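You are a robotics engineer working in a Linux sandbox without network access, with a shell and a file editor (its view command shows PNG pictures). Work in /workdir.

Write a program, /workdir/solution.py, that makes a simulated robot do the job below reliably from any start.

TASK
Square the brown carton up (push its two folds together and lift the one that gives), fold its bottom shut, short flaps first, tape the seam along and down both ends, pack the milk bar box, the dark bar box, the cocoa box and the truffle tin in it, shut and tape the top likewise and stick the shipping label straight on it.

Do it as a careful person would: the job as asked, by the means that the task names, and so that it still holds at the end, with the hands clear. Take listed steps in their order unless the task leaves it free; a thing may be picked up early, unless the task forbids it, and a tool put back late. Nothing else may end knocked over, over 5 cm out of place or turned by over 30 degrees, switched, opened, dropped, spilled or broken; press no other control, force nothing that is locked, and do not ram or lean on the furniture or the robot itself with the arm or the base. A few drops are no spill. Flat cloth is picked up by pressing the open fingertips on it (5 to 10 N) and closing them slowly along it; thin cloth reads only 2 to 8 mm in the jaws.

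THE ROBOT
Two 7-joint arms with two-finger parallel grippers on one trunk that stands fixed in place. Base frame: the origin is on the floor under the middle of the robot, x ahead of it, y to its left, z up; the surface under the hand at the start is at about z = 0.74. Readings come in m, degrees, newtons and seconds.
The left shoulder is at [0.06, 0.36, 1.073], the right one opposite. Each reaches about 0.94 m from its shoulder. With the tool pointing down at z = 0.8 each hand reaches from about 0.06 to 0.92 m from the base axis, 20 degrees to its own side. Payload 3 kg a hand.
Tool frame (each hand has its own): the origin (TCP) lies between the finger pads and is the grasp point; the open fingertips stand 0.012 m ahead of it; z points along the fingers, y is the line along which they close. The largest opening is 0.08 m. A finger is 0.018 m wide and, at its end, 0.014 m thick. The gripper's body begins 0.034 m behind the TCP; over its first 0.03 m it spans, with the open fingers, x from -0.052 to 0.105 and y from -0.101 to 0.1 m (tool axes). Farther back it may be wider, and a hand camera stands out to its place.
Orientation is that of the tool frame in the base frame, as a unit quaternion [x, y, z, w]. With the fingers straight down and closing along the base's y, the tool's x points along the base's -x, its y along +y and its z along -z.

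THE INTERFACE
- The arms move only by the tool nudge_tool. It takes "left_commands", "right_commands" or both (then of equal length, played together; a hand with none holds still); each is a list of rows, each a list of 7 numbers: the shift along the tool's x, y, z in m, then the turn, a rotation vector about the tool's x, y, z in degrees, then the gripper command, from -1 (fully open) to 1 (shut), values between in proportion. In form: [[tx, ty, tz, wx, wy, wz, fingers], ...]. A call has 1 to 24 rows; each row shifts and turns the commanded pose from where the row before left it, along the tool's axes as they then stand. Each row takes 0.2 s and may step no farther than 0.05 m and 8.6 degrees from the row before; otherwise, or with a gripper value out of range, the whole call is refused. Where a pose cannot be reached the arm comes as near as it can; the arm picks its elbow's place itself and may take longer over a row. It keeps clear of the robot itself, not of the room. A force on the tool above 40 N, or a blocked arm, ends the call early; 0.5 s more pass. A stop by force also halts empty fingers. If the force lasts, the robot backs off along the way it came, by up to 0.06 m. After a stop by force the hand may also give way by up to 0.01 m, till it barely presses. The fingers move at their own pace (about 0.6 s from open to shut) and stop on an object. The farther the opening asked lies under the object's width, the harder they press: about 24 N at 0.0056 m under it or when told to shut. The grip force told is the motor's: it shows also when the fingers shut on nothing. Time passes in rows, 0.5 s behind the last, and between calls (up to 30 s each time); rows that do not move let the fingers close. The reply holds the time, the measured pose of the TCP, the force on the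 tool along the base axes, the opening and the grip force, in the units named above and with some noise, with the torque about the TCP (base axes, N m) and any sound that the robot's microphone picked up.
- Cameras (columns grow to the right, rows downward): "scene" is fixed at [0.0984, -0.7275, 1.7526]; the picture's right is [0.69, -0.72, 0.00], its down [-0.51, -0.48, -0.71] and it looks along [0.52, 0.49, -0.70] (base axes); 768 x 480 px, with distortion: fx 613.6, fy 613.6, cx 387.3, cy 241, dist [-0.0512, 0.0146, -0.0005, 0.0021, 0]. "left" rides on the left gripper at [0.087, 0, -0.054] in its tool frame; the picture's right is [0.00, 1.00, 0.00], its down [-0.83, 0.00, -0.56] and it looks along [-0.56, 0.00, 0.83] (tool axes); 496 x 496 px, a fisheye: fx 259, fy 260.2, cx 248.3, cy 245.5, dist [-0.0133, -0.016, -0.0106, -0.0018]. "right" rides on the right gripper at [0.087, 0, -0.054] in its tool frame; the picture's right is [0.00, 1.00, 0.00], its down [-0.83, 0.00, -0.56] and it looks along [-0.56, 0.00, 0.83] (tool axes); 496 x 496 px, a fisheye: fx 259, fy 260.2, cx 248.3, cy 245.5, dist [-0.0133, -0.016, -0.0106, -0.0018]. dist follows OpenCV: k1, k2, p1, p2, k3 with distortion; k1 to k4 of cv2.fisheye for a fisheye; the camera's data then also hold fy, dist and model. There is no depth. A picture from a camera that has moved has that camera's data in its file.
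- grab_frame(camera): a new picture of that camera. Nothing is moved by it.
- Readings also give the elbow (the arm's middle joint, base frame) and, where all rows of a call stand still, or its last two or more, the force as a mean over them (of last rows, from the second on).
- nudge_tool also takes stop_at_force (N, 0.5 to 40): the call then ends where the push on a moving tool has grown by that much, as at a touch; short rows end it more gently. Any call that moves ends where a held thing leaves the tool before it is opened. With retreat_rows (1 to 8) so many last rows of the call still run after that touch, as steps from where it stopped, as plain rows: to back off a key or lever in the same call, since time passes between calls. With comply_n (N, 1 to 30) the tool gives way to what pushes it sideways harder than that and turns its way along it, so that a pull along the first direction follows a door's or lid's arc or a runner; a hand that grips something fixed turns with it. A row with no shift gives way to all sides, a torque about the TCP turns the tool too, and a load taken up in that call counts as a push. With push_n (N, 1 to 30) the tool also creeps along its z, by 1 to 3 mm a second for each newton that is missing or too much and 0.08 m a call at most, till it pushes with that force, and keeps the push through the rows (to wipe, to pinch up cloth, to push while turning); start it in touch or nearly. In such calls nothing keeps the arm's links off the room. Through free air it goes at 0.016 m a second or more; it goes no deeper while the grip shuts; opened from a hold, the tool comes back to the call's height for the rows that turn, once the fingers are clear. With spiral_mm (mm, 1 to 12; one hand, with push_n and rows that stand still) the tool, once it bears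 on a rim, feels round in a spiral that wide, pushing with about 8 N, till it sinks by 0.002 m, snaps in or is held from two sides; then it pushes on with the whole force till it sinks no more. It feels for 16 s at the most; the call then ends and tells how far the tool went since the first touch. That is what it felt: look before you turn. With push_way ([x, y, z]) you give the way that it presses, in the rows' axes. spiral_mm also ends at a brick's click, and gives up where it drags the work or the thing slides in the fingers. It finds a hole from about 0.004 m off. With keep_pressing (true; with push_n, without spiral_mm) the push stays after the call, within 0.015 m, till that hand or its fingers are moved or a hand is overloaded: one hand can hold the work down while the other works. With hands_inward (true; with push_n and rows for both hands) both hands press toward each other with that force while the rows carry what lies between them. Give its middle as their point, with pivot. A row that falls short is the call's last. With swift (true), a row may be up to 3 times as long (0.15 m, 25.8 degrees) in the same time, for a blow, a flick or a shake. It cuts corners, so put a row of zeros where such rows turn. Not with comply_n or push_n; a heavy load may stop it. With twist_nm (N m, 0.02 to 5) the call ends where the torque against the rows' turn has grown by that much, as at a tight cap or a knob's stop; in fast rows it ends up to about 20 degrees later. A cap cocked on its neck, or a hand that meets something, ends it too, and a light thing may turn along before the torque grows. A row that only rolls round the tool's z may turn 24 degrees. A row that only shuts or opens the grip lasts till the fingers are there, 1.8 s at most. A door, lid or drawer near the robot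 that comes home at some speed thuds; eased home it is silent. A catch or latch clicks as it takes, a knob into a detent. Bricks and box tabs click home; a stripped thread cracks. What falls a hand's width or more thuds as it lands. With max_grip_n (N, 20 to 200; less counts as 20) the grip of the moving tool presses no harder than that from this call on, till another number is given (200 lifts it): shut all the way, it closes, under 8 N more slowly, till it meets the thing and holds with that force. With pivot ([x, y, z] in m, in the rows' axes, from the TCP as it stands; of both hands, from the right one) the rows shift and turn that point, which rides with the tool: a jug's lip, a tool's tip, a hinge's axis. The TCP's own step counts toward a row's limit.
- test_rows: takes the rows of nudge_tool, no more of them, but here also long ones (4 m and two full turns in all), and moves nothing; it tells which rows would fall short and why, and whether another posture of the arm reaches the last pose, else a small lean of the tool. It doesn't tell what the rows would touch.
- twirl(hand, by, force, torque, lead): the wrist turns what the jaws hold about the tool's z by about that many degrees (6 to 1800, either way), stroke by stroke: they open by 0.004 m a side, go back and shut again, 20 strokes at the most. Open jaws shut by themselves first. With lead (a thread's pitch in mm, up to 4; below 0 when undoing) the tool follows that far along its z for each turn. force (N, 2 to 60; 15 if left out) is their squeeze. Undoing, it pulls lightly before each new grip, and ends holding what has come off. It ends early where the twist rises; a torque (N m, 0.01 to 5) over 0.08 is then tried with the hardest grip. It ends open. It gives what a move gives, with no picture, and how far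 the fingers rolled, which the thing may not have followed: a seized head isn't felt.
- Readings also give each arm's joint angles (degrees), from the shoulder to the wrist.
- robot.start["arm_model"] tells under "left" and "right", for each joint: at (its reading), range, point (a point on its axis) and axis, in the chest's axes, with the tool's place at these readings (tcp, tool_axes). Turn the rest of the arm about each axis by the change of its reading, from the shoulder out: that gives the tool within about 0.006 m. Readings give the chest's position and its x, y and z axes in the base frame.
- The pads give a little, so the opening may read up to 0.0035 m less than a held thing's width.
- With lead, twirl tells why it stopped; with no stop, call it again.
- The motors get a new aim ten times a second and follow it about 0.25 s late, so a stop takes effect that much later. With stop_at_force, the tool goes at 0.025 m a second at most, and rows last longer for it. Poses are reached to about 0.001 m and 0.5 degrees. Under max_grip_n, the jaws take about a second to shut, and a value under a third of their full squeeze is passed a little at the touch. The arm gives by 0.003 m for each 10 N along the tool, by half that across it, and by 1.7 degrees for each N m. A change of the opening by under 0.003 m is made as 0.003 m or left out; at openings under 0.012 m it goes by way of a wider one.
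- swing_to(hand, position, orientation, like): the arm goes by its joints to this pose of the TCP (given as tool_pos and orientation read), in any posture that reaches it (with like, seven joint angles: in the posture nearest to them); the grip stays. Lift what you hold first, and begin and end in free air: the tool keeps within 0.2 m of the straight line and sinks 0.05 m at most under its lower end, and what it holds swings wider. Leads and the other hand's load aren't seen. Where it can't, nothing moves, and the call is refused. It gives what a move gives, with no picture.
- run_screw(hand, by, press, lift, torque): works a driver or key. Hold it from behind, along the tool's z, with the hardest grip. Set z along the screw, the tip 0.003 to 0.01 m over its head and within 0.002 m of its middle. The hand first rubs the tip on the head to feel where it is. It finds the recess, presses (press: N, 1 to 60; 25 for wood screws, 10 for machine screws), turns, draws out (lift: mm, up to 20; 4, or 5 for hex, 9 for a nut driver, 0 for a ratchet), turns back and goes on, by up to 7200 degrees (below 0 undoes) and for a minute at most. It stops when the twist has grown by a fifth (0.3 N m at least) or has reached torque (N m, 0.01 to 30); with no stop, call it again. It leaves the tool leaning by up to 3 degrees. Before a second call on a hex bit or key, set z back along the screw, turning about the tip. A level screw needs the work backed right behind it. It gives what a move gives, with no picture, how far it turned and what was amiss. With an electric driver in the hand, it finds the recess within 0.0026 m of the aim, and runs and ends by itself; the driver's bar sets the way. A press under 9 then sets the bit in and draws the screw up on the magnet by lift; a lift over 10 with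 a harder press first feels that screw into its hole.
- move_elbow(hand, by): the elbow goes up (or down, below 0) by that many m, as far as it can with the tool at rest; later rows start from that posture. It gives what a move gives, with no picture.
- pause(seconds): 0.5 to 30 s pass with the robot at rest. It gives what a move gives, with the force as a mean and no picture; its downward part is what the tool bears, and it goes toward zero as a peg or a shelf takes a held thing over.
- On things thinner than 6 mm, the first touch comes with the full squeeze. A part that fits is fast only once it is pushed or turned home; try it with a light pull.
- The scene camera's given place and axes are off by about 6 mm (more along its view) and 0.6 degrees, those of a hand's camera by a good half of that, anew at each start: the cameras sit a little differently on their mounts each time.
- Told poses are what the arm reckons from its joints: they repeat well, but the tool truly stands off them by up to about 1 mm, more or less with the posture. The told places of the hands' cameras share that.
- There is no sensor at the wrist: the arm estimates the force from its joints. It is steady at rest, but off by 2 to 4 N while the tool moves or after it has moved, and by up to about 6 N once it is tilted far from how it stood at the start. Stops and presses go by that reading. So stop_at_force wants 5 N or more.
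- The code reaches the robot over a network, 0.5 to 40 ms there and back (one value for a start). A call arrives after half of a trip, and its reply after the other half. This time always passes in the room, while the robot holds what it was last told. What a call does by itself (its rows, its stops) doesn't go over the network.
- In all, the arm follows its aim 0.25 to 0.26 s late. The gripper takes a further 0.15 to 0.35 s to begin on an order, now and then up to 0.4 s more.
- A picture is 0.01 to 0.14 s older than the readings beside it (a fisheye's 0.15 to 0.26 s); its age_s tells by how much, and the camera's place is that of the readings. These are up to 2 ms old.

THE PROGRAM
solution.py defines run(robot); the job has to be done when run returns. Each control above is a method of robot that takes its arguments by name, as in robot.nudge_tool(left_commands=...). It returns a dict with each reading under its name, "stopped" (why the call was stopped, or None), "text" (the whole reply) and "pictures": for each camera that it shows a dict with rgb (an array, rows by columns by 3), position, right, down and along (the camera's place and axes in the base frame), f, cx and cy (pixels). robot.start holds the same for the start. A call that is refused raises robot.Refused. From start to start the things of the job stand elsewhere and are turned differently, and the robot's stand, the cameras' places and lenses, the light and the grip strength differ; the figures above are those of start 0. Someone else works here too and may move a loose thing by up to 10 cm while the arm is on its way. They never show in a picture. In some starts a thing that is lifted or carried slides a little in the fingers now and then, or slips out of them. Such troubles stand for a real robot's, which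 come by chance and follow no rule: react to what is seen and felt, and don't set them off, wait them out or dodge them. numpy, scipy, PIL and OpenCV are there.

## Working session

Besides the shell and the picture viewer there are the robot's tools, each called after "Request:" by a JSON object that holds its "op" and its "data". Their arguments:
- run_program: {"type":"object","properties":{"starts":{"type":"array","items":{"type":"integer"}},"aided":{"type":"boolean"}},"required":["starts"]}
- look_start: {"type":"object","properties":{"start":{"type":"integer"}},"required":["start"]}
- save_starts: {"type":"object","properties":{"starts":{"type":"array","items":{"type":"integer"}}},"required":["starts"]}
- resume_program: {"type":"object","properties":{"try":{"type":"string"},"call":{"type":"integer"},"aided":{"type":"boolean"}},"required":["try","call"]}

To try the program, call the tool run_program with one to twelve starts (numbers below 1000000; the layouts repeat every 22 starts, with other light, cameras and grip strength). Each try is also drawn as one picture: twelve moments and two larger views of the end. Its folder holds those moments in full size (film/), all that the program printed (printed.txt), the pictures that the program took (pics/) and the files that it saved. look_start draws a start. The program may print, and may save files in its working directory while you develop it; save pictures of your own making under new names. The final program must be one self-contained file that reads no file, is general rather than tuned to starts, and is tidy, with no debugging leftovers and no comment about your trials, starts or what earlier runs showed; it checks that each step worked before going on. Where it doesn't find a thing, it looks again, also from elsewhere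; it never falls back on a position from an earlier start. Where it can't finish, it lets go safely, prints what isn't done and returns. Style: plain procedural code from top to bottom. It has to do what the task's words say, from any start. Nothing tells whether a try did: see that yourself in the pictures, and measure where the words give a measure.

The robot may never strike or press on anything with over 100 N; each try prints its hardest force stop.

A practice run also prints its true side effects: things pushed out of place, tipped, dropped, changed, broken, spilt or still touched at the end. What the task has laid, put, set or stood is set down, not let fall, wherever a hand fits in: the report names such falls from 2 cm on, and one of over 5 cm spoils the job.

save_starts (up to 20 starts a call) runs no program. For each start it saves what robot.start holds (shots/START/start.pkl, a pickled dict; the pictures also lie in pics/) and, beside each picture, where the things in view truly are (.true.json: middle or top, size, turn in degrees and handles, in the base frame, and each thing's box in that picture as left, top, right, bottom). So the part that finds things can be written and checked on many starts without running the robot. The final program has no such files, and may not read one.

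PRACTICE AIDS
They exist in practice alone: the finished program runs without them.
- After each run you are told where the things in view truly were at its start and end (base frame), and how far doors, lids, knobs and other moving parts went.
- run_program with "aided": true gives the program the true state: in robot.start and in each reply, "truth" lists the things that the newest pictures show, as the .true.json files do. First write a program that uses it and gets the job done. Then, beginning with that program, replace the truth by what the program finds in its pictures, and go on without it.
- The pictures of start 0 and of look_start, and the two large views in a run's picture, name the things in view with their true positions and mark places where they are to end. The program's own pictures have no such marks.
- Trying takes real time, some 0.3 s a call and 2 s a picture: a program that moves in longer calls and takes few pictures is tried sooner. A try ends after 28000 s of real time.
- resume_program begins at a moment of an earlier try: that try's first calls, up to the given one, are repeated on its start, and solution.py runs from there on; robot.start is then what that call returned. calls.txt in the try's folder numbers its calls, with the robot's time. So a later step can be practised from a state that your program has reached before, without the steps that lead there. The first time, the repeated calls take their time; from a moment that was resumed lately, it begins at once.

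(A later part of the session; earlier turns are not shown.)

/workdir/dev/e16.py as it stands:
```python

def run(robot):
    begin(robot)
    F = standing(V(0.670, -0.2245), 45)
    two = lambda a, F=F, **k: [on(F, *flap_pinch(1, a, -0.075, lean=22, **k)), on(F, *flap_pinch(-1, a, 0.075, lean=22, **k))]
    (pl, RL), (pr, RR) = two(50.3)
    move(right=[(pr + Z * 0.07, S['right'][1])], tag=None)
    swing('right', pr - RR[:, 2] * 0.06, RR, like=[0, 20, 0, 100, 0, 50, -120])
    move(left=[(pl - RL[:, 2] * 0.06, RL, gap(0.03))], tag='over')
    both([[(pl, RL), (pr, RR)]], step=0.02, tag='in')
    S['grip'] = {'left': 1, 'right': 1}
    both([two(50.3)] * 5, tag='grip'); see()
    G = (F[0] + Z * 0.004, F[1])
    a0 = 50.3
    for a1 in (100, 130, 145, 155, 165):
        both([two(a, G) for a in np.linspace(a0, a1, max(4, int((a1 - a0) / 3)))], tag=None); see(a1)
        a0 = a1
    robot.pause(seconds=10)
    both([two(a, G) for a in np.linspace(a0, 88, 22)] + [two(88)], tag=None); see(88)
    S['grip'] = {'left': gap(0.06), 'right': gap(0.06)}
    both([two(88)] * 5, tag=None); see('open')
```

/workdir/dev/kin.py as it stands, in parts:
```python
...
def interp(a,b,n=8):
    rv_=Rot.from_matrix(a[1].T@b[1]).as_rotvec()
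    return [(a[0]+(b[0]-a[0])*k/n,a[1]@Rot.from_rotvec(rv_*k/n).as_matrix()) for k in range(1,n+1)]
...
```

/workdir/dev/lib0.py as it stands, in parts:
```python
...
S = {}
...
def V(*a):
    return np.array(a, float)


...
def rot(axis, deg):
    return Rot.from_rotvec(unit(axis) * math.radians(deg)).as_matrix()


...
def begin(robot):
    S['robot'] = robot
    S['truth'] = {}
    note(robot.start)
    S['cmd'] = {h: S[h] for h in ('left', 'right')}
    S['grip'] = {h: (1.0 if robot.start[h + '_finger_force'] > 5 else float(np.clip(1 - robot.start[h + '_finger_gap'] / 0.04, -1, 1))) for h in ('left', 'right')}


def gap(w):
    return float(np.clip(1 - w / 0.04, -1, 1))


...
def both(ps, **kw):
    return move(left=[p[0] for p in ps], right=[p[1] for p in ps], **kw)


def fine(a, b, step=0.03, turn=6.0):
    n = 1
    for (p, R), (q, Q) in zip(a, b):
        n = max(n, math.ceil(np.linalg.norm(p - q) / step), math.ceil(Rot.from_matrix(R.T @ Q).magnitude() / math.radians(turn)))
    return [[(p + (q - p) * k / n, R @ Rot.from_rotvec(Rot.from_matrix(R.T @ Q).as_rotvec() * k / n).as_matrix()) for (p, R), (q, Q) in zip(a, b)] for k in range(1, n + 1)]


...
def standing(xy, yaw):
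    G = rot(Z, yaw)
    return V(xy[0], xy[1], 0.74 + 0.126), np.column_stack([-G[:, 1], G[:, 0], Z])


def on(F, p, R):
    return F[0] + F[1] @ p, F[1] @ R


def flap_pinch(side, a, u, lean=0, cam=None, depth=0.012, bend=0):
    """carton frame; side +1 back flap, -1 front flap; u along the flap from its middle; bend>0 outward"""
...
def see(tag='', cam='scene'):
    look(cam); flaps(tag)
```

Request:
{"op": "resume_program", "data": {"try": "019_start11", "call": 37, "aided": true}}

```text
start 11: the program ran to its end; ended at 92 s after 21 calls; force stops 0; side effects: none; picture: runs/020_start11/film.png
truly, at the start (base frame, m): brown carton middle [0.724, -0.2, 0.742], turned -84.0 degrees; milk bar box middle [0.609, 0.029, 0.758], turned 110.0 degrees; brown carton inside top [0.679, -0.204, 0.818], turned -84.0 degrees; dark bar box middle [0.73, 0.03, 0.758], turned 166.0 degrees; cocoa box middle [0.711, 0.191, 0.758], turned 106.0 degrees; truffle tin middle [0.608, 0.157, 0.758], turned -12.0 degrees; shipping label middle [0.909, 0.049, 0.815], turned -90.0 degrees; brown carton back bottom flap middle [0.65, -0.358, 0.751], turned to 0.0 degrees (shut 90.0, open 0.0); brown carton back wall middle [0.739, -0.349, 0.751], turned to 178.0 degrees (shut 90.0, open 0.0); brown carton front bottom flap middle [0.635, -0.208, 0.742], turned to 0.0 degrees (shut 90.0, open 0.0); brown carton left bottom flap middle [0.636, -0.173, 0.748], turned to 0.0 degrees (shut 90.0, open 0.0); brown carton left wall middle [0.72, -0.165, 0.748], turned to 2.0 degrees (shut 90.0, open 0.0); brown carton back top flap middle [0.827, -0.34, 0.751], turned to 0.0 degrees (shut 90.0, open 0.0); brown carton front top flap middle [0.812, -0.191,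 0.742], turned to 0.0 degrees (shut 90.0, open 0.0); brown carton left top flap middle [0.805, -0.156, 0.748], turned to 0.0 degrees (shut 90.0, open 0.0); red tape gun middle [0.819, -0.595, 0.769], turned -14.0 degrees
truly, at the end (base frame, m): brown carton middle [0.612, -0.275, 0.866], turned -45.0 degrees; milk bar box middle [0.609, 0.029, 0.758], turned 110.0 degrees; dark bar box middle [0.73, 0.03, 0.758], turned 166.0 degrees; cocoa box middle [0.711, 0.191, 0.758], turned 106.0 degrees; truffle tin middle [0.608, 0.157, 0.758], turned -12.0 degrees; shipping label middle [0.909, 0.049, 0.815], turned -90.0 degrees; brown carton back bottom flap middle [0.726, -0.172, 0.955], turned to -0.3 degrees (shut 90.0, open 0.0); brown carton front bottom flap middle [0.612, -0.275, 0.955], turned to -0.1 degrees (shut 90.0, open 0.0); brown carton right bottom flap middle [0.748, -0.303, 0.951], turned to -1.1 degrees (shut 90.0, open 0.0); brown carton left bottom flap middle [0.59, -0.144, 0.951], turned to -0.1 degrees (shut 90.0, open 0.0); brown carton back wall middle [0.726, -0.172, 0.866], turned to 93.0 degrees (shut 90.0, open 0.0); brown carton right wall middle [0.748, -0.303, 0.866], turned to 87.0 degrees (shut 90.0, open 0.0); brown carton left wall middle [0.59, -0.144, 0.866], turned to 87.0 degrees (shut 90.0, open 0.0); brown carton right top flap middle [0.747, -0.302, 0.782], turned to 0.9 degrees (shut 90.0, open 0.0); brown carton front top flap middle [0.612, -0.274, 0.778], turned to 1.1 degrees (shut 90.0, open 0.0); brown carton back top flap middle [0.726, -0.172, 0.778], turned to 0.3 degrees (shut 90.0, open 0.0)
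truly, parts that move: brown carton back bottom flap turns from 90 (shut) to 0 (open) degrees: 0 at the start, -7.6 to 0.2 on the way, -0.3 at the end; brown carton back wall turns from 90 (shut) to 0 (open) degrees: 178 at the start, 45 to 178 on the way, 93 at the end; brown carton front bottom flap turns from 90 (shut) to 0 (open) degrees: 0 at the start, -5.1 to 0.1 on the way, -0.1 at the end; brown carton left bottom flap turns from 90 (shut) to 0 (open) degrees: 0 at the start, -0.1 to 0 on the way, -0.1 at the end; brown carton left wall turns from 90 (shut) to 0 (open) degrees: 2 at the start, 2 to 135 on the way, 87 at the end; brown carton back top flap turns from 90 (shut) to 0 (open) degrees: 0 at the start, 0 to 0.3 on the way, 0.3 at the end; brown carton front top flap turns from 90 (shut) to 0 (open) degrees: 0 at the start, 0 to 1.3 on the way, 1.1 at the end; brown carton left top flap turns from 90 (shut) to 0 (open) degrees: 0 at the start, -0.3 to 0 on the way, -0.3 at the end
swing t=60 |l 0.600 0.099 1.000 F[-1, -1, 0] g80.0 |r 0.663 -0.301 1.036 F[-1, 0, 0] g30.1
    q [-23.1, 23.1, 28.0, 94.2, 5.8, 79.8, -132.4]
over t=61 |l 0.678 -0.148 1.035 F[-2, 1, 1] g29.8 |r 0.663 -0.301 1.036 F[-1, 0, 0] g30.1
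in t=62 |l 0.693 -0.163 0.980 F[-2, 1, 3] g29.8 |r 0.647 -0.286 0.980 F[-1, 0, 0] g30.1
grip t=64 |l 0.693 -0.163 0.979 F[-2, 0, 2] g3.2 |r 0.647 -0.286 0.980 F[-1, 0, 0] g3.2
 KB=0 KT=-0 KW=130 FB=-0 FT=1 LB=0 LW=50 RB=0 RW=50 ([0.594, -0.232, 0.867], -45.0, 90) F [-2, 0, 2] [-1, 0, 0] g 3.2 3.2
100 KB=-0 KW=80 FB=-0 LB=0 LT=-0 LW=100 RB=0 RT=1 RW=100 ([0.625, -0.286, 0.87], -45.0, 90) F [-2, -3, 1] [-2, 5, -1] g 3.2 3.2
130 KB=-0 KW=51 FB=-0 LB=0 LT=-0 LW=129 RB=0 RT=1 RW=129 ([0.661, -0.3, 0.87], -45.0, 90) F [0, -2, 0] [-2, 3, -1] g 3.2 3.2
145 KB=-2 KW=45 FB=-0 LB=0 LT=-0 LW=135 RB=-1 RT=1 RW=135 ([0.675, -0.298, 0.87], -40.0, 89) F [7, -8, 0] [-11, 8, 2] g 4.2 4.2
155 KB=-4 KW=45 FB=-3 LB=0 LT=-0 LW=135 RB=-1 RT=1 RW=135 ([0.684, -0.296, 0.87], -34.0, 89) F [10, -13, 0] [-13, 12, 0] g 6.1 6.1
165 KB=-7 KW=45 FB=-5 LB=0 LT=-0 LW=135 RB=-1 RT=1 RW=135 ([0.691, -0.293, 0.869], -28.0, 89) F [14, -13, 0] [-16, 14, -1] g 8.0 8.0
88 KB=-0 KW=93 FB=-0 FT=1 LB=-0 LW=87 RB=-1 RT=1 RW=87 ([0.612, -0.275, 0.868], -45.0, 90) F [-2, -1, 0] [0, 1, 0] g 3.2 3.2
open KB=-0 KW=93 FB=-0 FT=1 LB=-0 LW=87 RB=-1 RT=1 RW=87 ([0.612, -0.275, 0.866], -45.0, 90) F [-1, 0, 0] [-1, 0, 0] g 60.2 60.2
```

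```bash
cd /workdir/dev
cat >> lib0.py <<'E'


def work(xy, psi, up=False):
    return V(xy[0], xy[1], 0.74 + (0.053 if up else 0.126)), rot(Z, psi)


def flap_push(n, th, r, lean, slide=0.0):
    n = np.asarray(n, float)
    hinge = n * 0.112 + Z * 0.047 if abs(n[0]) > 0.5 else n * 0.0767 + Z * 0.051
    th, lean = math.radians(th), math.radians(lean)
    d, m = -math.sin(th) * n + math.cos(th) * Z, math.cos(th) * n + math.sin(th) * Z
    z, x = -math.cos(lean) * Z - math.sin(lean) * n, math.cos(lean) * n - math.sin(lean) * Z
    tip = hinge + r * d + m * (0.0018 + 0.009 * abs(x @ m))
    if th < 0:
        tip += x * max(0, 0.009 - (tip - hinge - 0.075 * d - 0.0018 * m) @ x)
    return tip - z * 0.012 + np.cross(Z, n) * slide, np.column_stack([x, np.cross(z, x), z])
E
cat > e17.py <<'E'

def run(robot):
    begin(robot)
    two = lambda a, F, **k: [on(F, *flap_pinch(1, a, -0.075, lean=22, **k)), on(F, *flap_pinch(-1, a, 0.075, lean=22, **k))]
    F = standing(V(0.670, -0.2245), 45); G = (F[0] + Z * 0.004, F[1])
    S['cmd']['left'], S['cmd']['right'] = two(130, G)
    both([two(133, G), two(135, G)], tag=None); see(135)
    both([two(a, G) for a in np.linspace(135, 90, 12)], tag=None); see(90)
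    F1 = standing(V(0.665, -0.20), 80)
    both([two(90, (G[0] + (F1[0] - F[0]) * k, rot(Z, 35 * k) @ G[1])) for k in np.linspace(0, 1, 8)] + [two(90, F1)], tag=None); see('yaw')
    F = F1
    both([two(90, F, bend=b) for b in np.linspace(0, 62, 12)], tag='bend'); see(62)
    both([two(90, F, bend=b) for b in np.linspace(62, 30, 6)], tag=None); see(30)
    S['grip'] = {'left': gap(0.04), 'right': gap(0.04)}
    P = two(90, F, bend=30)
    both([P] * 5 + [[(p - R[:, 2] * 0.06, R) for p, R in P]], tag=None); see('open')
    S['grip'] = {'left': gap(0.05), 'right': gap(0.05)}
    short = lambda th, r: [on(F, *flap_push(-X, th, r, 15)), on(F, *flap_push(X, th, r, 15))]
    up = lambda ps, z: [(p + Z * z, R) for p, R in ps]
    both(fine([S['cmd']['left'], S['cmd']['right']], up(short(-15, 0.062), 0.05)), tag='over')
    both([short(-15, 0.062)], step=0.02, tag='down'); see()
    t0 = -15
    rr = lambda t: np.interp(t, [30, 130], [0.062, 0.045])
    for t1 in (45, 90, 115, 130):
        both([short(t, rr(t)) for t in np.linspace(t0, t1, int((t1 - t0) / 5) + 1)], tag=None); see(t1)
        t0 = t1
    both([short(t, 0.045) for t in np.linspace(130, 60, 8)] + [up(short(60, 0.045), 0.07)], tag=None); see('back'); see('', 'right')
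E
cat lib0.py e17.py > ../solution.py; sed -n 42,50p ../runs/020_start11/calls.txt
```

```text
42 64.3 s nudge_tool
43 64.3 s grab_frame
44 68.0 s nudge_tool
45 68.0 s grab_frame
46 70.6 s nudge_tool
47 70.6 s grab_frame
48 72.1 s nudge_tool
49 72.1 s grab_frame
50 73.4 s nudge_tool
```

Request:
{"op": "resume_program", "data": {"try": "020_start11", "call": 47, "aided": true}}

```text
start 11: the program ran to its end; ended at 93 s after 26 calls; force stops 4, the hardest at 55 N; side effects: pk carton left bottom is still touched; pk carton back bottom is still touched; pk carton right bottom is still touched; picture: runs/021_start11/film.png
truly, at the start (base frame, m): brown carton middle [0.724, -0.2, 0.742], turned -84.0 degrees; milk bar box middle [0.609, 0.029, 0.758], turned 110.0 degrees; brown carton inside top [0.679, -0.204, 0.818], turned -84.0 degrees; dark bar box middle [0.73, 0.03, 0.758], turned 166.0 degrees; cocoa box middle [0.711, 0.191, 0.758], turned 106.0 degrees; truffle tin middle [0.608, 0.157, 0.758], turned -12.0 degrees; shipping label middle [0.909, 0.049, 0.815], turned -90.0 degrees; brown carton back bottom flap middle [0.65, -0.358, 0.751], turned to 0.0 degrees (shut 90.0, open 0.0); brown carton back wall middle [0.739, -0.349, 0.751], turned to 178.0 degrees (shut 90.0, open 0.0); brown carton front bottom flap middle [0.635, -0.208, 0.742], turned to 0.0 degrees (shut 90.0, open 0.0); brown carton left bottom flap middle [0.636, -0.173, 0.748], turned to 0.0 degrees (shut 90.0, open 0.0); brown carton left wall middle [0.72, -0.165, 0.748], turned to 2.0 degrees (shut 90.0, open 0.0); brown carton back top flap middle [0.827, -0.34, 0.751], turned to 0.0 degrees (shut 90.0, open 0.0); brown carton front top flap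 middle [0.812, -0.191, 0.742], turned to 0.0 degrees (shut 90.0, open 0.0); brown carton left top flap middle [0.805, -0.156, 0.748], turned to 0.0 degrees (shut 90.0, open 0.0); red tape gun middle [0.819, -0.595, 0.769], turned -14.0 degrees
truly, at the end (base frame, m): brown carton middle [0.723, -0.288, 0.866], turned 13.0 degrees; milk bar box middle [0.609, 0.029, 0.758], turned 110.0 degrees; brown carton inside top [0.705, -0.213, 0.911], turned 13.0 degrees; dark bar box middle [0.73, 0.03, 0.758], turned 166.0 degrees; cocoa box middle [0.711, 0.191, 0.758], turned 106.0 degrees; truffle tin middle [0.608, 0.157, 0.758], turned -12.0 degrees; shipping label middle [0.909, 0.049, 0.815], turned -90.0 degrees; brown carton left bottom flap middle [0.619, -0.235, 0.95], turned to 15.9 degrees (shut 90.0, open 0.0); brown carton right bottom flap middle [0.79, -0.188, 0.922], turned to 75.9 degrees (shut 90.0, open 0.0); brown carton left wall middle [0.609, -0.236, 0.866], turned to 80.3 degrees (shut 90.0, open 0.0); brown carton front bottom flap middle [0.727, -0.306, 0.951], turned to -29.1 degrees (shut 90.0, open 0.0); brown carton back bottom flap middle [0.706, -0.104, 0.938], turned to -55.6 degrees (shut 90.0, open 0.0); brown carton back wall middle [0.713, -0.134, 0.866], turned to 99.7 degrees (shut 90.0, open 0.0); brown carton right wall middle [0.827, -0.186, 0.866], turned to 80.3 degrees (shut 90.0, open 0.0); brown carton left top flap middle [0.608, -0.236, 0.781], turned to -0.3 degrees (shut 90.0, open 0.0); brown carton right top flap middle [0.826, -0.186, 0.781], turned to 0.8 degrees (shut 90.0, open 0.0)
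truly, parts that move: brown carton back bottom flap turns from 90 (shut) to 0 (open) degrees: 0 at the start, -61.5 to 0.2 on the way, -55.6 at the end; brown carton back wall turns from 90 (shut) to 0 (open) degrees: 178 at the start, 46.1 to 178 on the way, 99.7 at the end; brown carton front bottom flap turns from 90 (shut) to 0 (open) degrees: 0 at the start, -61.6 to 0.1 on the way, -29.1 at the end; brown carton left bottom flap turns from 90 (shut) to 0 (open) degrees: 0 at the start, 0 to 21.8 on the way, 15.9 at the end; brown carton left wall turns from 90 (shut) to 0 (open) degrees: 2 at the start, 2 to 133.9 on the way, 80.3 at the end; brown carton back top flap turns from 90 (shut) to 0 (open) degrees: 0 at the start, -0.2 to 0 on the way, -0.1 at the end; brown carton front top flap turns from 90 (shut) to 0 (open) degrees: 0 at the start, 0 to 1.3 on the way, 0.7 at the end; brown carton left top flap turns from 90 (shut) to 0 (open) degrees: 0 at the start, -0.3 to 0 on the way, -0.3 at the end
.016 F[-2, 0, 0] g50.2
    >> right hand out of reach, approached as far as the arm can: row 2 (row 2: the arm is stretched; short by 0.016 m and 2.0 degrees)
 KB=-29 KW=94 FB=-29 LB=0 LT=-0 LW=86 RB=0 RT=1 RW=86 ([0.651, -0.276, 0.866], -10.0, 90) F [0, -1, 1] [-2, 0, 0] g 50.2 50.2
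None t=87 |l 0.525 -0.176 0.982 F[0, -1, 0] g50.2 |r 0.788 -0.246 1.012 F[-2, 0, 1] g50.2
    >> right hand out of reach, approached as far as the arm can: row 1 (row 1: the arm is stretched; short by 0.041 m and 5.0 degrees)
45 KB=-29 KW=94 FB=-29 LB=0 LT=-0 LW=86 RB=0 RT=1 RW=86 ([0.651, -0.276, 0.866], -10.0, 90) F [0, -1, 0] [-2, 0, 1] g 50.2 50.2
None t=90 |l 0.597 -0.193 0.950 F[-4, -1, 4] g50.2 |r 0.737 -0.212 0.966 F[4, 0, 5] g49.9
    >> stops so far: 1, the hardest at 42 N
    >> stopped in row 10 (right hand): the force on the tool passed its limit at 42 N (the readings are from after the stop); the commanded pose is now the measured one
90 KB=-38 KW=111 FB=-29 LB=22 LT=-0 LW=69 RB=61 RT=1 RW=69 ([0.688, -0.298, 0.866], 12.0, 90) F [-4, -1, 4] [4, 0, 5] g 50.2 49.9
None t=91 |l 0.596 -0.193 0.945 F[-4, 0, 6] g50.2 |r 0.737 -0.211 0.964 F[3, 0, 4] g50.2
    >> stops so far: 2, the hardest at 42 N
    >> stopped in row 2 (right hand): the force on the tool passed its limit at 40 N (the readings are from after the stop); the commanded pose is now the measured one
115 KB=-38 KW=110 FB=-29 LB=21 LT=-0 LW=70 RB=62 RT=1 RW=70 ([0.693, -0.296, 0.866], 12.0, 90) F [-4, 0, 6] [3, 0, 4] g 50.2 50.2
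None t=92 |l 0.597 -0.189 0.933 F[-4, -1, 5] g50.2 |r 0.740 -0.212 0.952 F[2, -1, 4] g49.9
    >> stops so far: 3, the hardest at 52 N
    >> stopped in row 3 (right hand): the force on the tool passed its limit at 52 N (the readings are from after the stop); the commanded pose is now the measured one
130 KB=-54 KW=103 FB=-29 LB=19 LT=-0 LW=77 RB=72 RT=1 RW=77 ([0.712, -0.291, 0.866], 13.0, 90) F [-4, -1, 5] [2, -1, 4] g 50.2 49.9
None t=93 |l 0.598 -0.187 0.931 F[-4, 0, 4] g50.6 |r 0.745 -0.211 0.946 F[0, -4, 5] g49.9
    >> stops so far: 4, the hardest at 55 N
    >> stopped in row 3 (right hand): the force on the tool passed its limit at 55 N (the readings are from after the stop); the commanded pose is now the measured one
back KB=-56 KW=100 FB=-29 LB=16 LT=-0 LW=80 RB=76 RT=1 RW=80 ([0.723, -0.288, 0.866], 13.0, 90) F [-4, 0, 4] [0, -4, 5] g 50.6 49.9
 KB=-56 KW=100 FB=-29 LB=16 LT=-0 LW=80 RB=76 RT=1 RW=80 ([0.723, -0.288, 0.866], 13.0, 90) F [-4, 0, 4] [0, -4, 5] g 50.6 49.9
```

```bash
cd /workdir; ls dev runs; cat dev/lib0.py
```

```text
dev:
cam.py
e1.py
e10.py
e11.py
e12.py
e13.py
e14.py
e15.py
e16.py
e17.py
e2.py
e3.py
e4.py
e5.py
e6.py
e7.py
e8.py
e9.py
k1.py
k2.py
kin.py
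lib0.py
mont.py

runs:
002_start0
003_start11
004_start6
005_start11
006_start8
007_start8
008_start8
009_start8
010_start8
011_start8
012_start11
013_start11
014_start11
015_start11
016_start11
017_start11
018_start11
019_start11
020_start11
021_start11
import math
import numpy as np
import cv2
from scipy.spatial.transform import Rotation as Rot

S = {}
DOWN = np.array([[-1.0, 0, 0], [0, 1, 0], [0, 0, -1]])
X, Y, Z = np.eye(3)
np.set_printoptions(precision=4, suppress=True, linewidth=160)


def V(*a):
    return np.array(a, float)


def unit(v):
    v = np.asarray(v, float)
    return v / np.linalg.norm(v)


def rot(axis, deg):
    return Rot.from_rotvec(unit(axis) * math.radians(deg)).as_matrix()


def frame(z, y):
    z = unit(z)
    y = np.asarray(y, float)
    y = unit(y - z * (y @ z))
    return np.column_stack([np.cross(y, z), y, z])


def note(r):
    for h in ('left', 'right'):
        if h + '_tool_pos' in r:
            S['last'] = r
            S[h] = (np.array(r[h + '_tool_pos']), Rot.from_quat(r[h + '_orientation']).as_matrix())
    for t in r.get('truth', []) or []:
        S['truth'][t['name']] = t
    if r.get('truth'):
        S['fresh'] = [t['name'] for t in r['truth']]
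    return r


def begin(robot):
    S['robot'] = robot
    S['truth'] = {}
    note(robot.start)
    S['cmd'] = {h: S[h] for h in ('left', 'right')}
    S['grip'] = {h: (1.0 if robot.start[h + '_finger_force'] > 5 else float(np.clip(1 - robot.start[h + '_finger_gap'] / 0.04, -1, 1))) for h in ('left', 'right')}


def gap(w):
    return float(np.clip(1 - w / 0.04, -1, 1))


def path_rows(p, R, way, g, step=0.045, turn=8.0):
    rows = []
    for w in way:
        p1, R1 = np.asarray(w[0], float), w[1]
        if len(w) > 2:
            g = w[2]
        rv = Rot.from_matrix(R.T @ R1).as_rotvec()
        n = max(1, math.ceil(np.linalg.norm(p1 - p) / step), math.ceil(math.degrees(np.linalg.norm(rv)) / turn))
        d = (p1 - p) / n
        for i in range(n):
            rows.append([*map(float, R.T @ d), *map(float, np.degrees(rv / n)), float(g)])
            R = R @ Rot.from_rotvec(rv / n).as_matrix()
        p = p1
    return rows, g


def say(tag, r=None):
    r = r or S['last']
    o = '%s t=%.1f' % (tag, r['time_s'])
    for h in ('left', 'right'):
        o += ' | %s %s F%s gap %.4f/%.0f' % (h[0], np.round(r[h + '_tool_pos'], 4), np.round(r[h + '_force'], 1), r[h + '_finger_gap'], r[h + '_finger_force'])
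    print(o)
    for l in r['text'].split('\n'):
        if not l.startswith(('time_s', 'left_', 'right_', 'chest', 'left joints allow', 'right joints allow')):
            print('    >>', l[:150])


def sync(*hs):
    for h in hs or ('left', 'right'):
        S['cmd'][h] = S[h]


def move(left=None, right=None, step=0.045, turn=8.0, tag='', **kw):
    rows = {}
    for h, way in (('left', left), ('right', right)):
        if way is not None:
            rows[h], S['grip'][h] = path_rows(*S['cmd'][h], way, S['grip'][h], step, turn)
            S['cmd'][h] = (np.asarray(way[-1][0], float), way[-1][1])
    n = max(len(r) for r in rows.values())
    for h in rows:
        rows[h] += [[0, 0, 0, 0, 0, 0, rows[h][-1][6]]] * (n - len(rows[h]))
    for i in range(0, n, 24):
        r = note(S['robot'].nudge_tool(**{h + '_commands': rows[h][i:i + 24] for h in rows}, **kw))
        bad = r['stopped'] or 'out of reach' in r['text']
        if tag is not None or bad:
            say(tag, r)
        if bad:
            sync(*rows)
            break
    return r


def grip(h, g, **kw):
    S['grip'][h] = g
    r = note(S['robot'].nudge_tool(**{h + '_commands': [[0, 0, 0, 0, 0, 0, g]] * 4}, **kw))
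    say('grip', r)
    return r


def swing(h, p, R, like=None):
    kw = {} if like is None else {'like': [float(a) for a in like]}
    r = note(S['robot'].swing_to(hand=h, position=[float(a) for a in p], orientation=[float(a) for a in Rot.from_matrix(R).as_quat()], **kw))
    say('swing', r)
    S['cmd'][h] = (np.asarray(p, float), R)
    print('    q', r[h + '_joint angles'])
    return r


def look(*cams):
    for c in cams:
        r = note(S['robot'].grab_frame(camera=c))
    return r['pictures'][c]


def angles(tag=''):
    fresh = S.get('fresh', [])
    print(tag, 'ANG', ' '.join('%s=%.0f' % (''.join(w[0] for w in n.split()[2:]).upper() if 'back' not in n else 'K' + ''.join(w[0] for w in n.split()[3:]).upper(), t['now']) for n, t in sorted(S['truth'].items()) if 'now' in t and n in fresh),
          [(S['truth'][n]['centre'], S['truth'][n]['yaw'], S['truth'][n]['tilt']) for n in ('brown carton', 'red tape gun') if n in fresh])


def cam_pose(target, along, dist, y):
    along = unit(along)
    F = frame(along, y)
    C = np.column_stack([np.cross([0, 1, 0], unit([-0.56, 0, 0.83])), [0, 1, 0], unit([-0.56, 0, 0.83])])
    R = F @ C.T
    return np.asarray(target) - along * dist - R @ V(0.087, 0, -0.054), R


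def hand_in_gun(g=24, xg=-0.045, zg=0.0):
    s, c = math.sin(math.radians(g)), math.cos(math.radians(g))
    return V(xg, -0.016, zg), frame(V(s, 0, -c), -Y)


def gun_pose(roller, s, e):
    e = math.radians(e)
    gx = -(math.cos(e) * s + math.sin(e) * Z)
    gy = -math.sin(e) * s + math.cos(e) * Z
    G = np.column_stack([gx, gy, np.cross(gx, gy)])
    return roller - G @ V(.1415, -.0505, 0), G


def FT(h, tag=''):
    r = S['last']
    print(tag, 't=%.1f' % r['time_s'], h, np.round(r[h + '_tool_pos'], 4), 'F', np.round(r[h + '_force'], 1), 'T', np.round(r[h + '_wrist_torque'], 2), 'gap %.4f' % r[h + '_finger_gap'], np.round(r[h + '_joint angles']).astype(int).tolist(), r['stopped'] or '')


def fold_poses(c, yaw, a, tau, below=0.012, off=0.0):
    """hands at the two folds; c = front wall centre on the table when tau = 0"""
    G = rot(Z, yaw)
    a, tau = math.radians(a), math.radians(tau)
    t = 0.0036
    p0 = V(-0.11, t * max(math.cos(tau), math.cos(math.pi - a + tau) * -1 if tau > 0.3 else 0))
    p1 = p0 + 0.22 * V(math.cos(tau), math.sin(tau))
    p2 = p0 + 0.15 * V(-math.cos(a - tau), math.sin(a - tau))
    o = t * max(math.sin(a - tau), math.sin(tau)) + off
    out = []
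    for sg, u, w in ((1, p1[0] + o, p1[1] - t + 0.001), (-1, p2[0] - o, max(0.001, p2[1] - below))):
        R = frame(-Z, sg * G[:, 0])
        out.append((c + G[:, 1] * u + Z * w - R @ V(-0.009, 0, 0.012), R))
    return out


def both(ps, **kw):
    return move(left=[p[0] for p in ps], right=[p[1] for p in ps], **kw)


def fine(a, b, step=0.03, turn=6.0):
    n = 1
    for (p, R), (q, Q) in zip(a, b):
        n = max(n, math.ceil(np.linalg.norm(p - q) / step), math.ceil(Rot.from_matrix(R.T @ Q).magnitude() / math.radians(turn)))
    return [[(p + (q - p) * k / n, R @ Rot.from_rotvec(Rot.from_matrix(R.T @ Q).as_rotvec() * k / n).as_matrix()) for (p, R), (q, Q) in zip(a, b)] for k in range(1, n + 1)]


def angles(tag=''):
    fresh = S.get('fresh', [])
    sh = lambda n: ''.join('K' if w == 'back' else w[0].upper() for w in n.split()[2:4])
    print(tag, 'ANG', ' '.join('%s=%.0f' % (sh(n), t['now']) for n, t in sorted(S['truth'].items()) if 'now' in t and n in fresh),
          [(S['truth'][n]['centre'], S['truth'][n]['yaw'], S['truth'][n]['tilt']) for n in ('brown carton', 'red tape gun') if n in fresh])


def say(tag, r=None):
    r = r or S['last']
    o = '%s t=%.0f' % (tag, r['time_s'])
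    for h in ('left', 'right'):
        o += ' |%s %s F%s g%.1f' % (h[0], ' '.join('%.3f' % a for a in r[h + '_tool_pos']), np.round(r[h + '_force']).astype(int).tolist(), r[h + '_finger_gap'] * 1000)
    print(o)
    for l in r['text'].split('\n'):
        if not l.startswith(('time_s', 'left_', 'right_', 'chest', 'left joints allow', 'right joints allow')):
            print('    >>', l[:170])


def brief(tag=''):
    look('scene')
    T = S['truth']; f = S['fresh']
    a = [T[n]['now'] if 'back' not in n else 180 - T[n]['now'] for n in f if n.endswith('wall')]
    c = T['brown carton'] if 'brown carton' in f else None
    r = S['last']
    print(tag, 'a', a[:1], c and (c['centre'], c['yaw'], c['tilt']), 'F', np.round(r['left_force']).astype(int).tolist(), np.round(r['right_force']).astype(int).tolist(), 'z %.4f %.4f' % (r['left_tool_pos'][2], r['right_tool_pos'][2]))


def lying(c, yaw, a):
    G = rot(Z, yaw); a = math.radians(a)
    K = np.column_stack([-G[:, 1], Z, -G[:, 0]])
    return c + K @ V(0.075 * math.cos(a), 0.0036 + 0.075 * math.sin(a), 0), K


def standing(xy, yaw):
    G = rot(Z, yaw)
    return V(xy[0], xy[1], 0.74 + 0.126), np.column_stack([-G[:, 1], G[:, 0], Z])


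def on(F, p, R):
    return F[0] + F[1] @ p, F[1] @ R


def flap_pinch(side, a, u, lean=0, cam=None, depth=0.012, bend=0):
    """carton frame; side +1 back flap, -1 front flap; u along the flap from its middle; bend>0 outward"""
    a = math.radians(a)
    hinge = V(side * 0.075 * math.cos(a) + u, side * 0.075 * math.sin(a), 0.051)
    B = rot(X, -side * bend)
    cam = cam or (1 if u > 0 else -1)
    R = rot(Y, cam * lean) @ frame(-Z, -cam * Y)
    return hinge + B @ V(0, side * 0.0018, 0.075 - depth), B @ R


def flaps(tag=''):
    T = S['truth']; f = S['fresh']
    sh = lambda n: ''.join('K' if w == 'back' else w[0].upper() for w in n.split()[2:4])
    c = T['brown carton'] if 'brown carton' in f else None
    r = S['last']
    print(tag, ' '.join('%s=%.0f' % (sh(n), t['now']) for n, t in sorted(T.items()) if 'now' in t and n in f), c and (c['centre'], c['yaw'], c['tilt']), 'F', np.round(r['left_force']).astype(int).tolist(), np.round(r['right_force']).astype(int).tolist(), 'g %.1f %.1f' % (r['left_finger_gap'] * 1e3, r['right_finger_gap'] * 1e3))


def see(tag='', cam='scene'):
    look(cam); flaps(tag)


def work(xy, psi, up=False):
    return V(xy[0], xy[1], 0.74 + (0.053 if up else 0.126)), rot(Z, psi)


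def flap_push(n, th, r, lean, slide=0.0):
    n = np.asarray(n, float)
    hinge = n * 0.112 + Z * 0.047 if abs(n[0]) > 0.5 else n * 0.0767 + Z * 0.051
    th, lean = math.radians(th), math.radians(lean)
    d, m = -math.sin(th) * n + math.cos(th) * Z, math.cos(th) * n + math.sin(th) * Z
    z, x = -math.cos(lean) * Z - math.sin(lean) * n, math.cos(lean) * n - math.sin(lean) * Z
    tip = hinge + r * d + m * (0.0018 + 0.009 * abs(x @ m))
    if th < 0:
        tip += x * max(0, 0.009 - (tip - hinge - 0.075 * d - 0.0018 * m) @ x)
    return tip - z * 0.012 + np.cross(Z, n) * slide, np.column_stack([x, np.cross(z, x), z])
```

```bash
cd /workdir; cat dev/e17.py; cat runs/021_start11/calls.txt | tail -40; cat dev/kin.py
```

```text
def run(robot):
    begin(robot)
    two = lambda a, F, **k: [on(F, *flap_pinch(1, a, -0.075, lean=22, **k)), on(F, *flap_pinch(-1, a, 0.075, lean=22, **k))]
    F = standing(V(0.670, -0.2245), 45); G = (F[0] + Z * 0.004, F[1])
    S['cmd']['left'], S['cmd']['right'] = two(130, G)
    both([two(133, G), two(135, G)], tag=None); see(135)
    both([two(a, G) for a in np.linspace(135, 90, 12)], tag=None); see(90)
    F1 = standing(V(0.665, -0.20), 80)
    both([two(90, (G[0] + (F1[0] - F[0]) * k, rot(Z, 35 * k) @ G[1])) for k in np.linspace(0, 1, 8)] + [two(90, F1)], tag=None); see('yaw')
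    F = F1
    both([two(90, F, bend=b) for b in np.linspace(0, 62, 12)], tag='bend'); see(62)
    both([two(90, F, bend=b) for b in np.linspace(62, 30, 6)], tag=None); see(30)
    S['grip'] = {'left': gap(0.04), 'right': gap(0.04)}
    P = two(90, F, bend=30)
    both([P] * 5 + [[(p - R[:, 2] * 0.06, R) for p, R in P]], tag=None); see('open')
    S['grip'] = {'left': gap(0.05), 'right': gap(0.05)}
    short = lambda th, r: [on(F, *flap_push(-X, th, r, 15)), on(F, *flap_push(X, th, r, 15))]
    up = lambda ps, z: [(p + Z * z, R) for p, R in ps]
    both(fine([S['cmd']['left'], S['cmd']['right']], up(short(-15, 0.062), 0.05)), tag='over')
    both([short(-15, 0.062)], step=0.02, tag='down'); see()
    t0 = -15
    rr = lambda t: np.interp(t, [30, 130], [0.062, 0.045])
    for t1 in (45, 90, 115, 130):
        both([short(t, rr(t)) for t in np.linspace(t0, t1, int((t1 - t0) / 5) + 1)], tag=None); see(t1)
        t0 = t1
    both([short(t, 0.045) for t in np.linspace(130, 60, 8)] + [up(short(60, 0.045), 0.07)], tag=None); see('back'); see('', 'right')
34 52.4 s nudge_tool
35 53.4 s nudge_tool
36 53.4 s grab_frame
37 53.4 s grab_frame
38 54.6 s nudge_tool
39 59.6 s swing_to
40 61.3 s nudge_tool
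41 62.4 s nudge_tool
42 64.3 s nudge_tool
43 64.3 s grab_frame
44 68.0 s nudge_tool
45 68.0 s grab_frame
46 70.6 s nudge_tool
47 70.6 s grab_frame
48 71.5 s nudge_tool
49 71.5 s grab_frame
50 74.4 s nudge_tool
51 74.4 s grab_frame
52 76.7 s nudge_tool
53 76.7 s grab_frame
54 79.6 s nudge_tool
55 79.6 s grab_frame
56 81.4 s nudge_tool
57 81.4 s grab_frame
58 83.7 s nudge_tool
59 83.7 s grab_frame
60 85.4 s nudge_tool
61 86.3 s nudge_tool
62 86.3 s grab_frame
63 87.1 s nudge_tool
64 87.1 s grab_frame
65 90.4 s nudge_tool
66 90.4 s grab_frame
67 91.3 s nudge_tool
68 91.3 s grab_frame
69 92.3 s nudge_tool
70 92.3 s grab_frame
71 93.3 s nudge_tool
72 93.3 s grab_frame
73 93.3 s grab_frame
import pickle, numpy as np, math
from scipy.spatial.transform import Rotation as Rot
AM = pickle.load(open('/workdir/shots/0/start.pkl','rb'))['arm_model']
CH = np.array([0,0,1.073])
def rv(a,t):
    K=np.array([[0,-a[2],a[1]],[a[2],0,-a[0]],[-a[1],a[0],0]])
    return np.eye(3)+math.sin(t)*K+(1-math.cos(t))*K@K
M={}
for h in AM:
    m=AM[h]; ax=np.array(m['axis']); ax/=np.linalg.norm(ax,axis=1)[:,None]
    M[h]=(np.array(m['at']),np.array(m['point']),ax,np.array(m['tcp']),Rot.from_matrix(np.array(m['tool_axes']).T).as_matrix(),np.array(m['range']))
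def fk(h,q):
    at,pt,ax,tcp,ta,rg=M[h]
    R=np.eye(3); t=np.zeros(3); P=[];A=[]
    for i in range(7):
        P.append(R@pt[i]+t+CH); A.append(R@ax[i])
        Ri=rv(ax[i],math.radians(q[i]-at[i]))
        t=t+R@(pt[i]-Ri@pt[i]); R=R@Ri
    return R@tcp+t+CH,R@ta,np.array(P),np.array(A)
def ik(h,p,R,q0,it=80,margin=3,null=0.0):
    rg=M[h][5]; q=np.array(q0,float); lo,hi=rg[:,0]+margin,rg[:,1]-margin
    for k in range(it):
        pp,RR,P,A=fk(h,q)
        e=np.r_[p-pp,0.3*Rot.from_matrix(R@RR.T).as_rotvec()]
        if np.linalg.norm(e)<2e-4 and (null==0 or k>20): return q,0.0
        J=np.vstack([np.cross(A,pp-P).T,0.3*A.T])
        free=np.ones(7,bool)
        for _ in range(3):
            Jf=J*free
            Ji=Jf.T@np.linalg.inv(Jf@Jf.T+2e-4*np.eye(6))
            dq=Ji@e
            if null and k<20:
                z=-(q-(lo+hi)/2)/(hi-lo)*2; z=np.sign(z)*np.abs(z)**3*null
                dq+=(np.eye(7)-Ji@Jf)@(z*free)
            dq=np.degrees(dq); s=np.abs(dq).max()
            if s>12: dq*=12/s
            bad=((q+dq<lo)&(q<=lo+1e-6))|((q+dq>hi)&(q>=hi-1e-6))
            if not (bad&free).any(): break
            free&=~bad
        q=np.clip(q+dq,lo,hi)
    return q,float(np.linalg.norm(e))
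def marg(h,q):
    rg=M[h][5]; return float(np.minimum(q-rg[:,0],rg[:,1]-q).min())
def ik_all(h,p,R,n=20,seed=0):
    rs=np.random.RandomState(seed); rg=M[h][5]; out=[]
    for k in range(n):
        q0=M[h][0]+rs.randn(7)*[40,25,50,25,80,35,90] if k else M[h][0]
        q,e=ik(h,p,R,np.clip(q0,rg[:,0]+5,rg[:,1]-5),null=0.3)
        if e==0: out.append(q)
    return sorted(out,key=lambda q:-marg(h,q))
def follow(h,poses,q0):
    qs=[];q=q0;worst=0
    for p,R in poses:
        q,e=ik(h,p,R,q,null=0.05); qs.append(q); worst=max(worst,e)
    return np.array(qs),worst
def interp(a,b,n=8):
    rv_=Rot.from_matrix(a[1].T@b[1]).as_rotvec()
    return [(a[0]+(b[0]-a[0])*k/n,a[1]@Rot.from_rotvec(rv_*k/n).as_matrix()) for k in range(1,n+1)]
def check(h,P,n=10,m=8,q0=None):
    path=[P[0]]
    for a,b in zip(P,P[1:]): path+=interp(a,b,m)
    best=None
    for q in ([np.array(q0,float)] if q0 is not None else ik_all(h,*P[0],n=n)[:4]):
        qs,w=follow(h,path,q)
        mm=min(marg(h,x) for x in qs); jump=np.abs(np.diff(qs,axis=0)).max() if len(qs)>1 else 0
        if best is None or (w>0,jump>35,-mm)<best[0]: best=((w>0,jump>35,-mm),w,mm,jump,qs)
    if best is None: return 'none'
    return 'w%.3f m%.0f j%.0f %s %s'%(best[1],best[2],best[3],np.round(best[4][0]).astype(int).tolist(),np.round(best[4][-1]).astype(int).tolist())
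```

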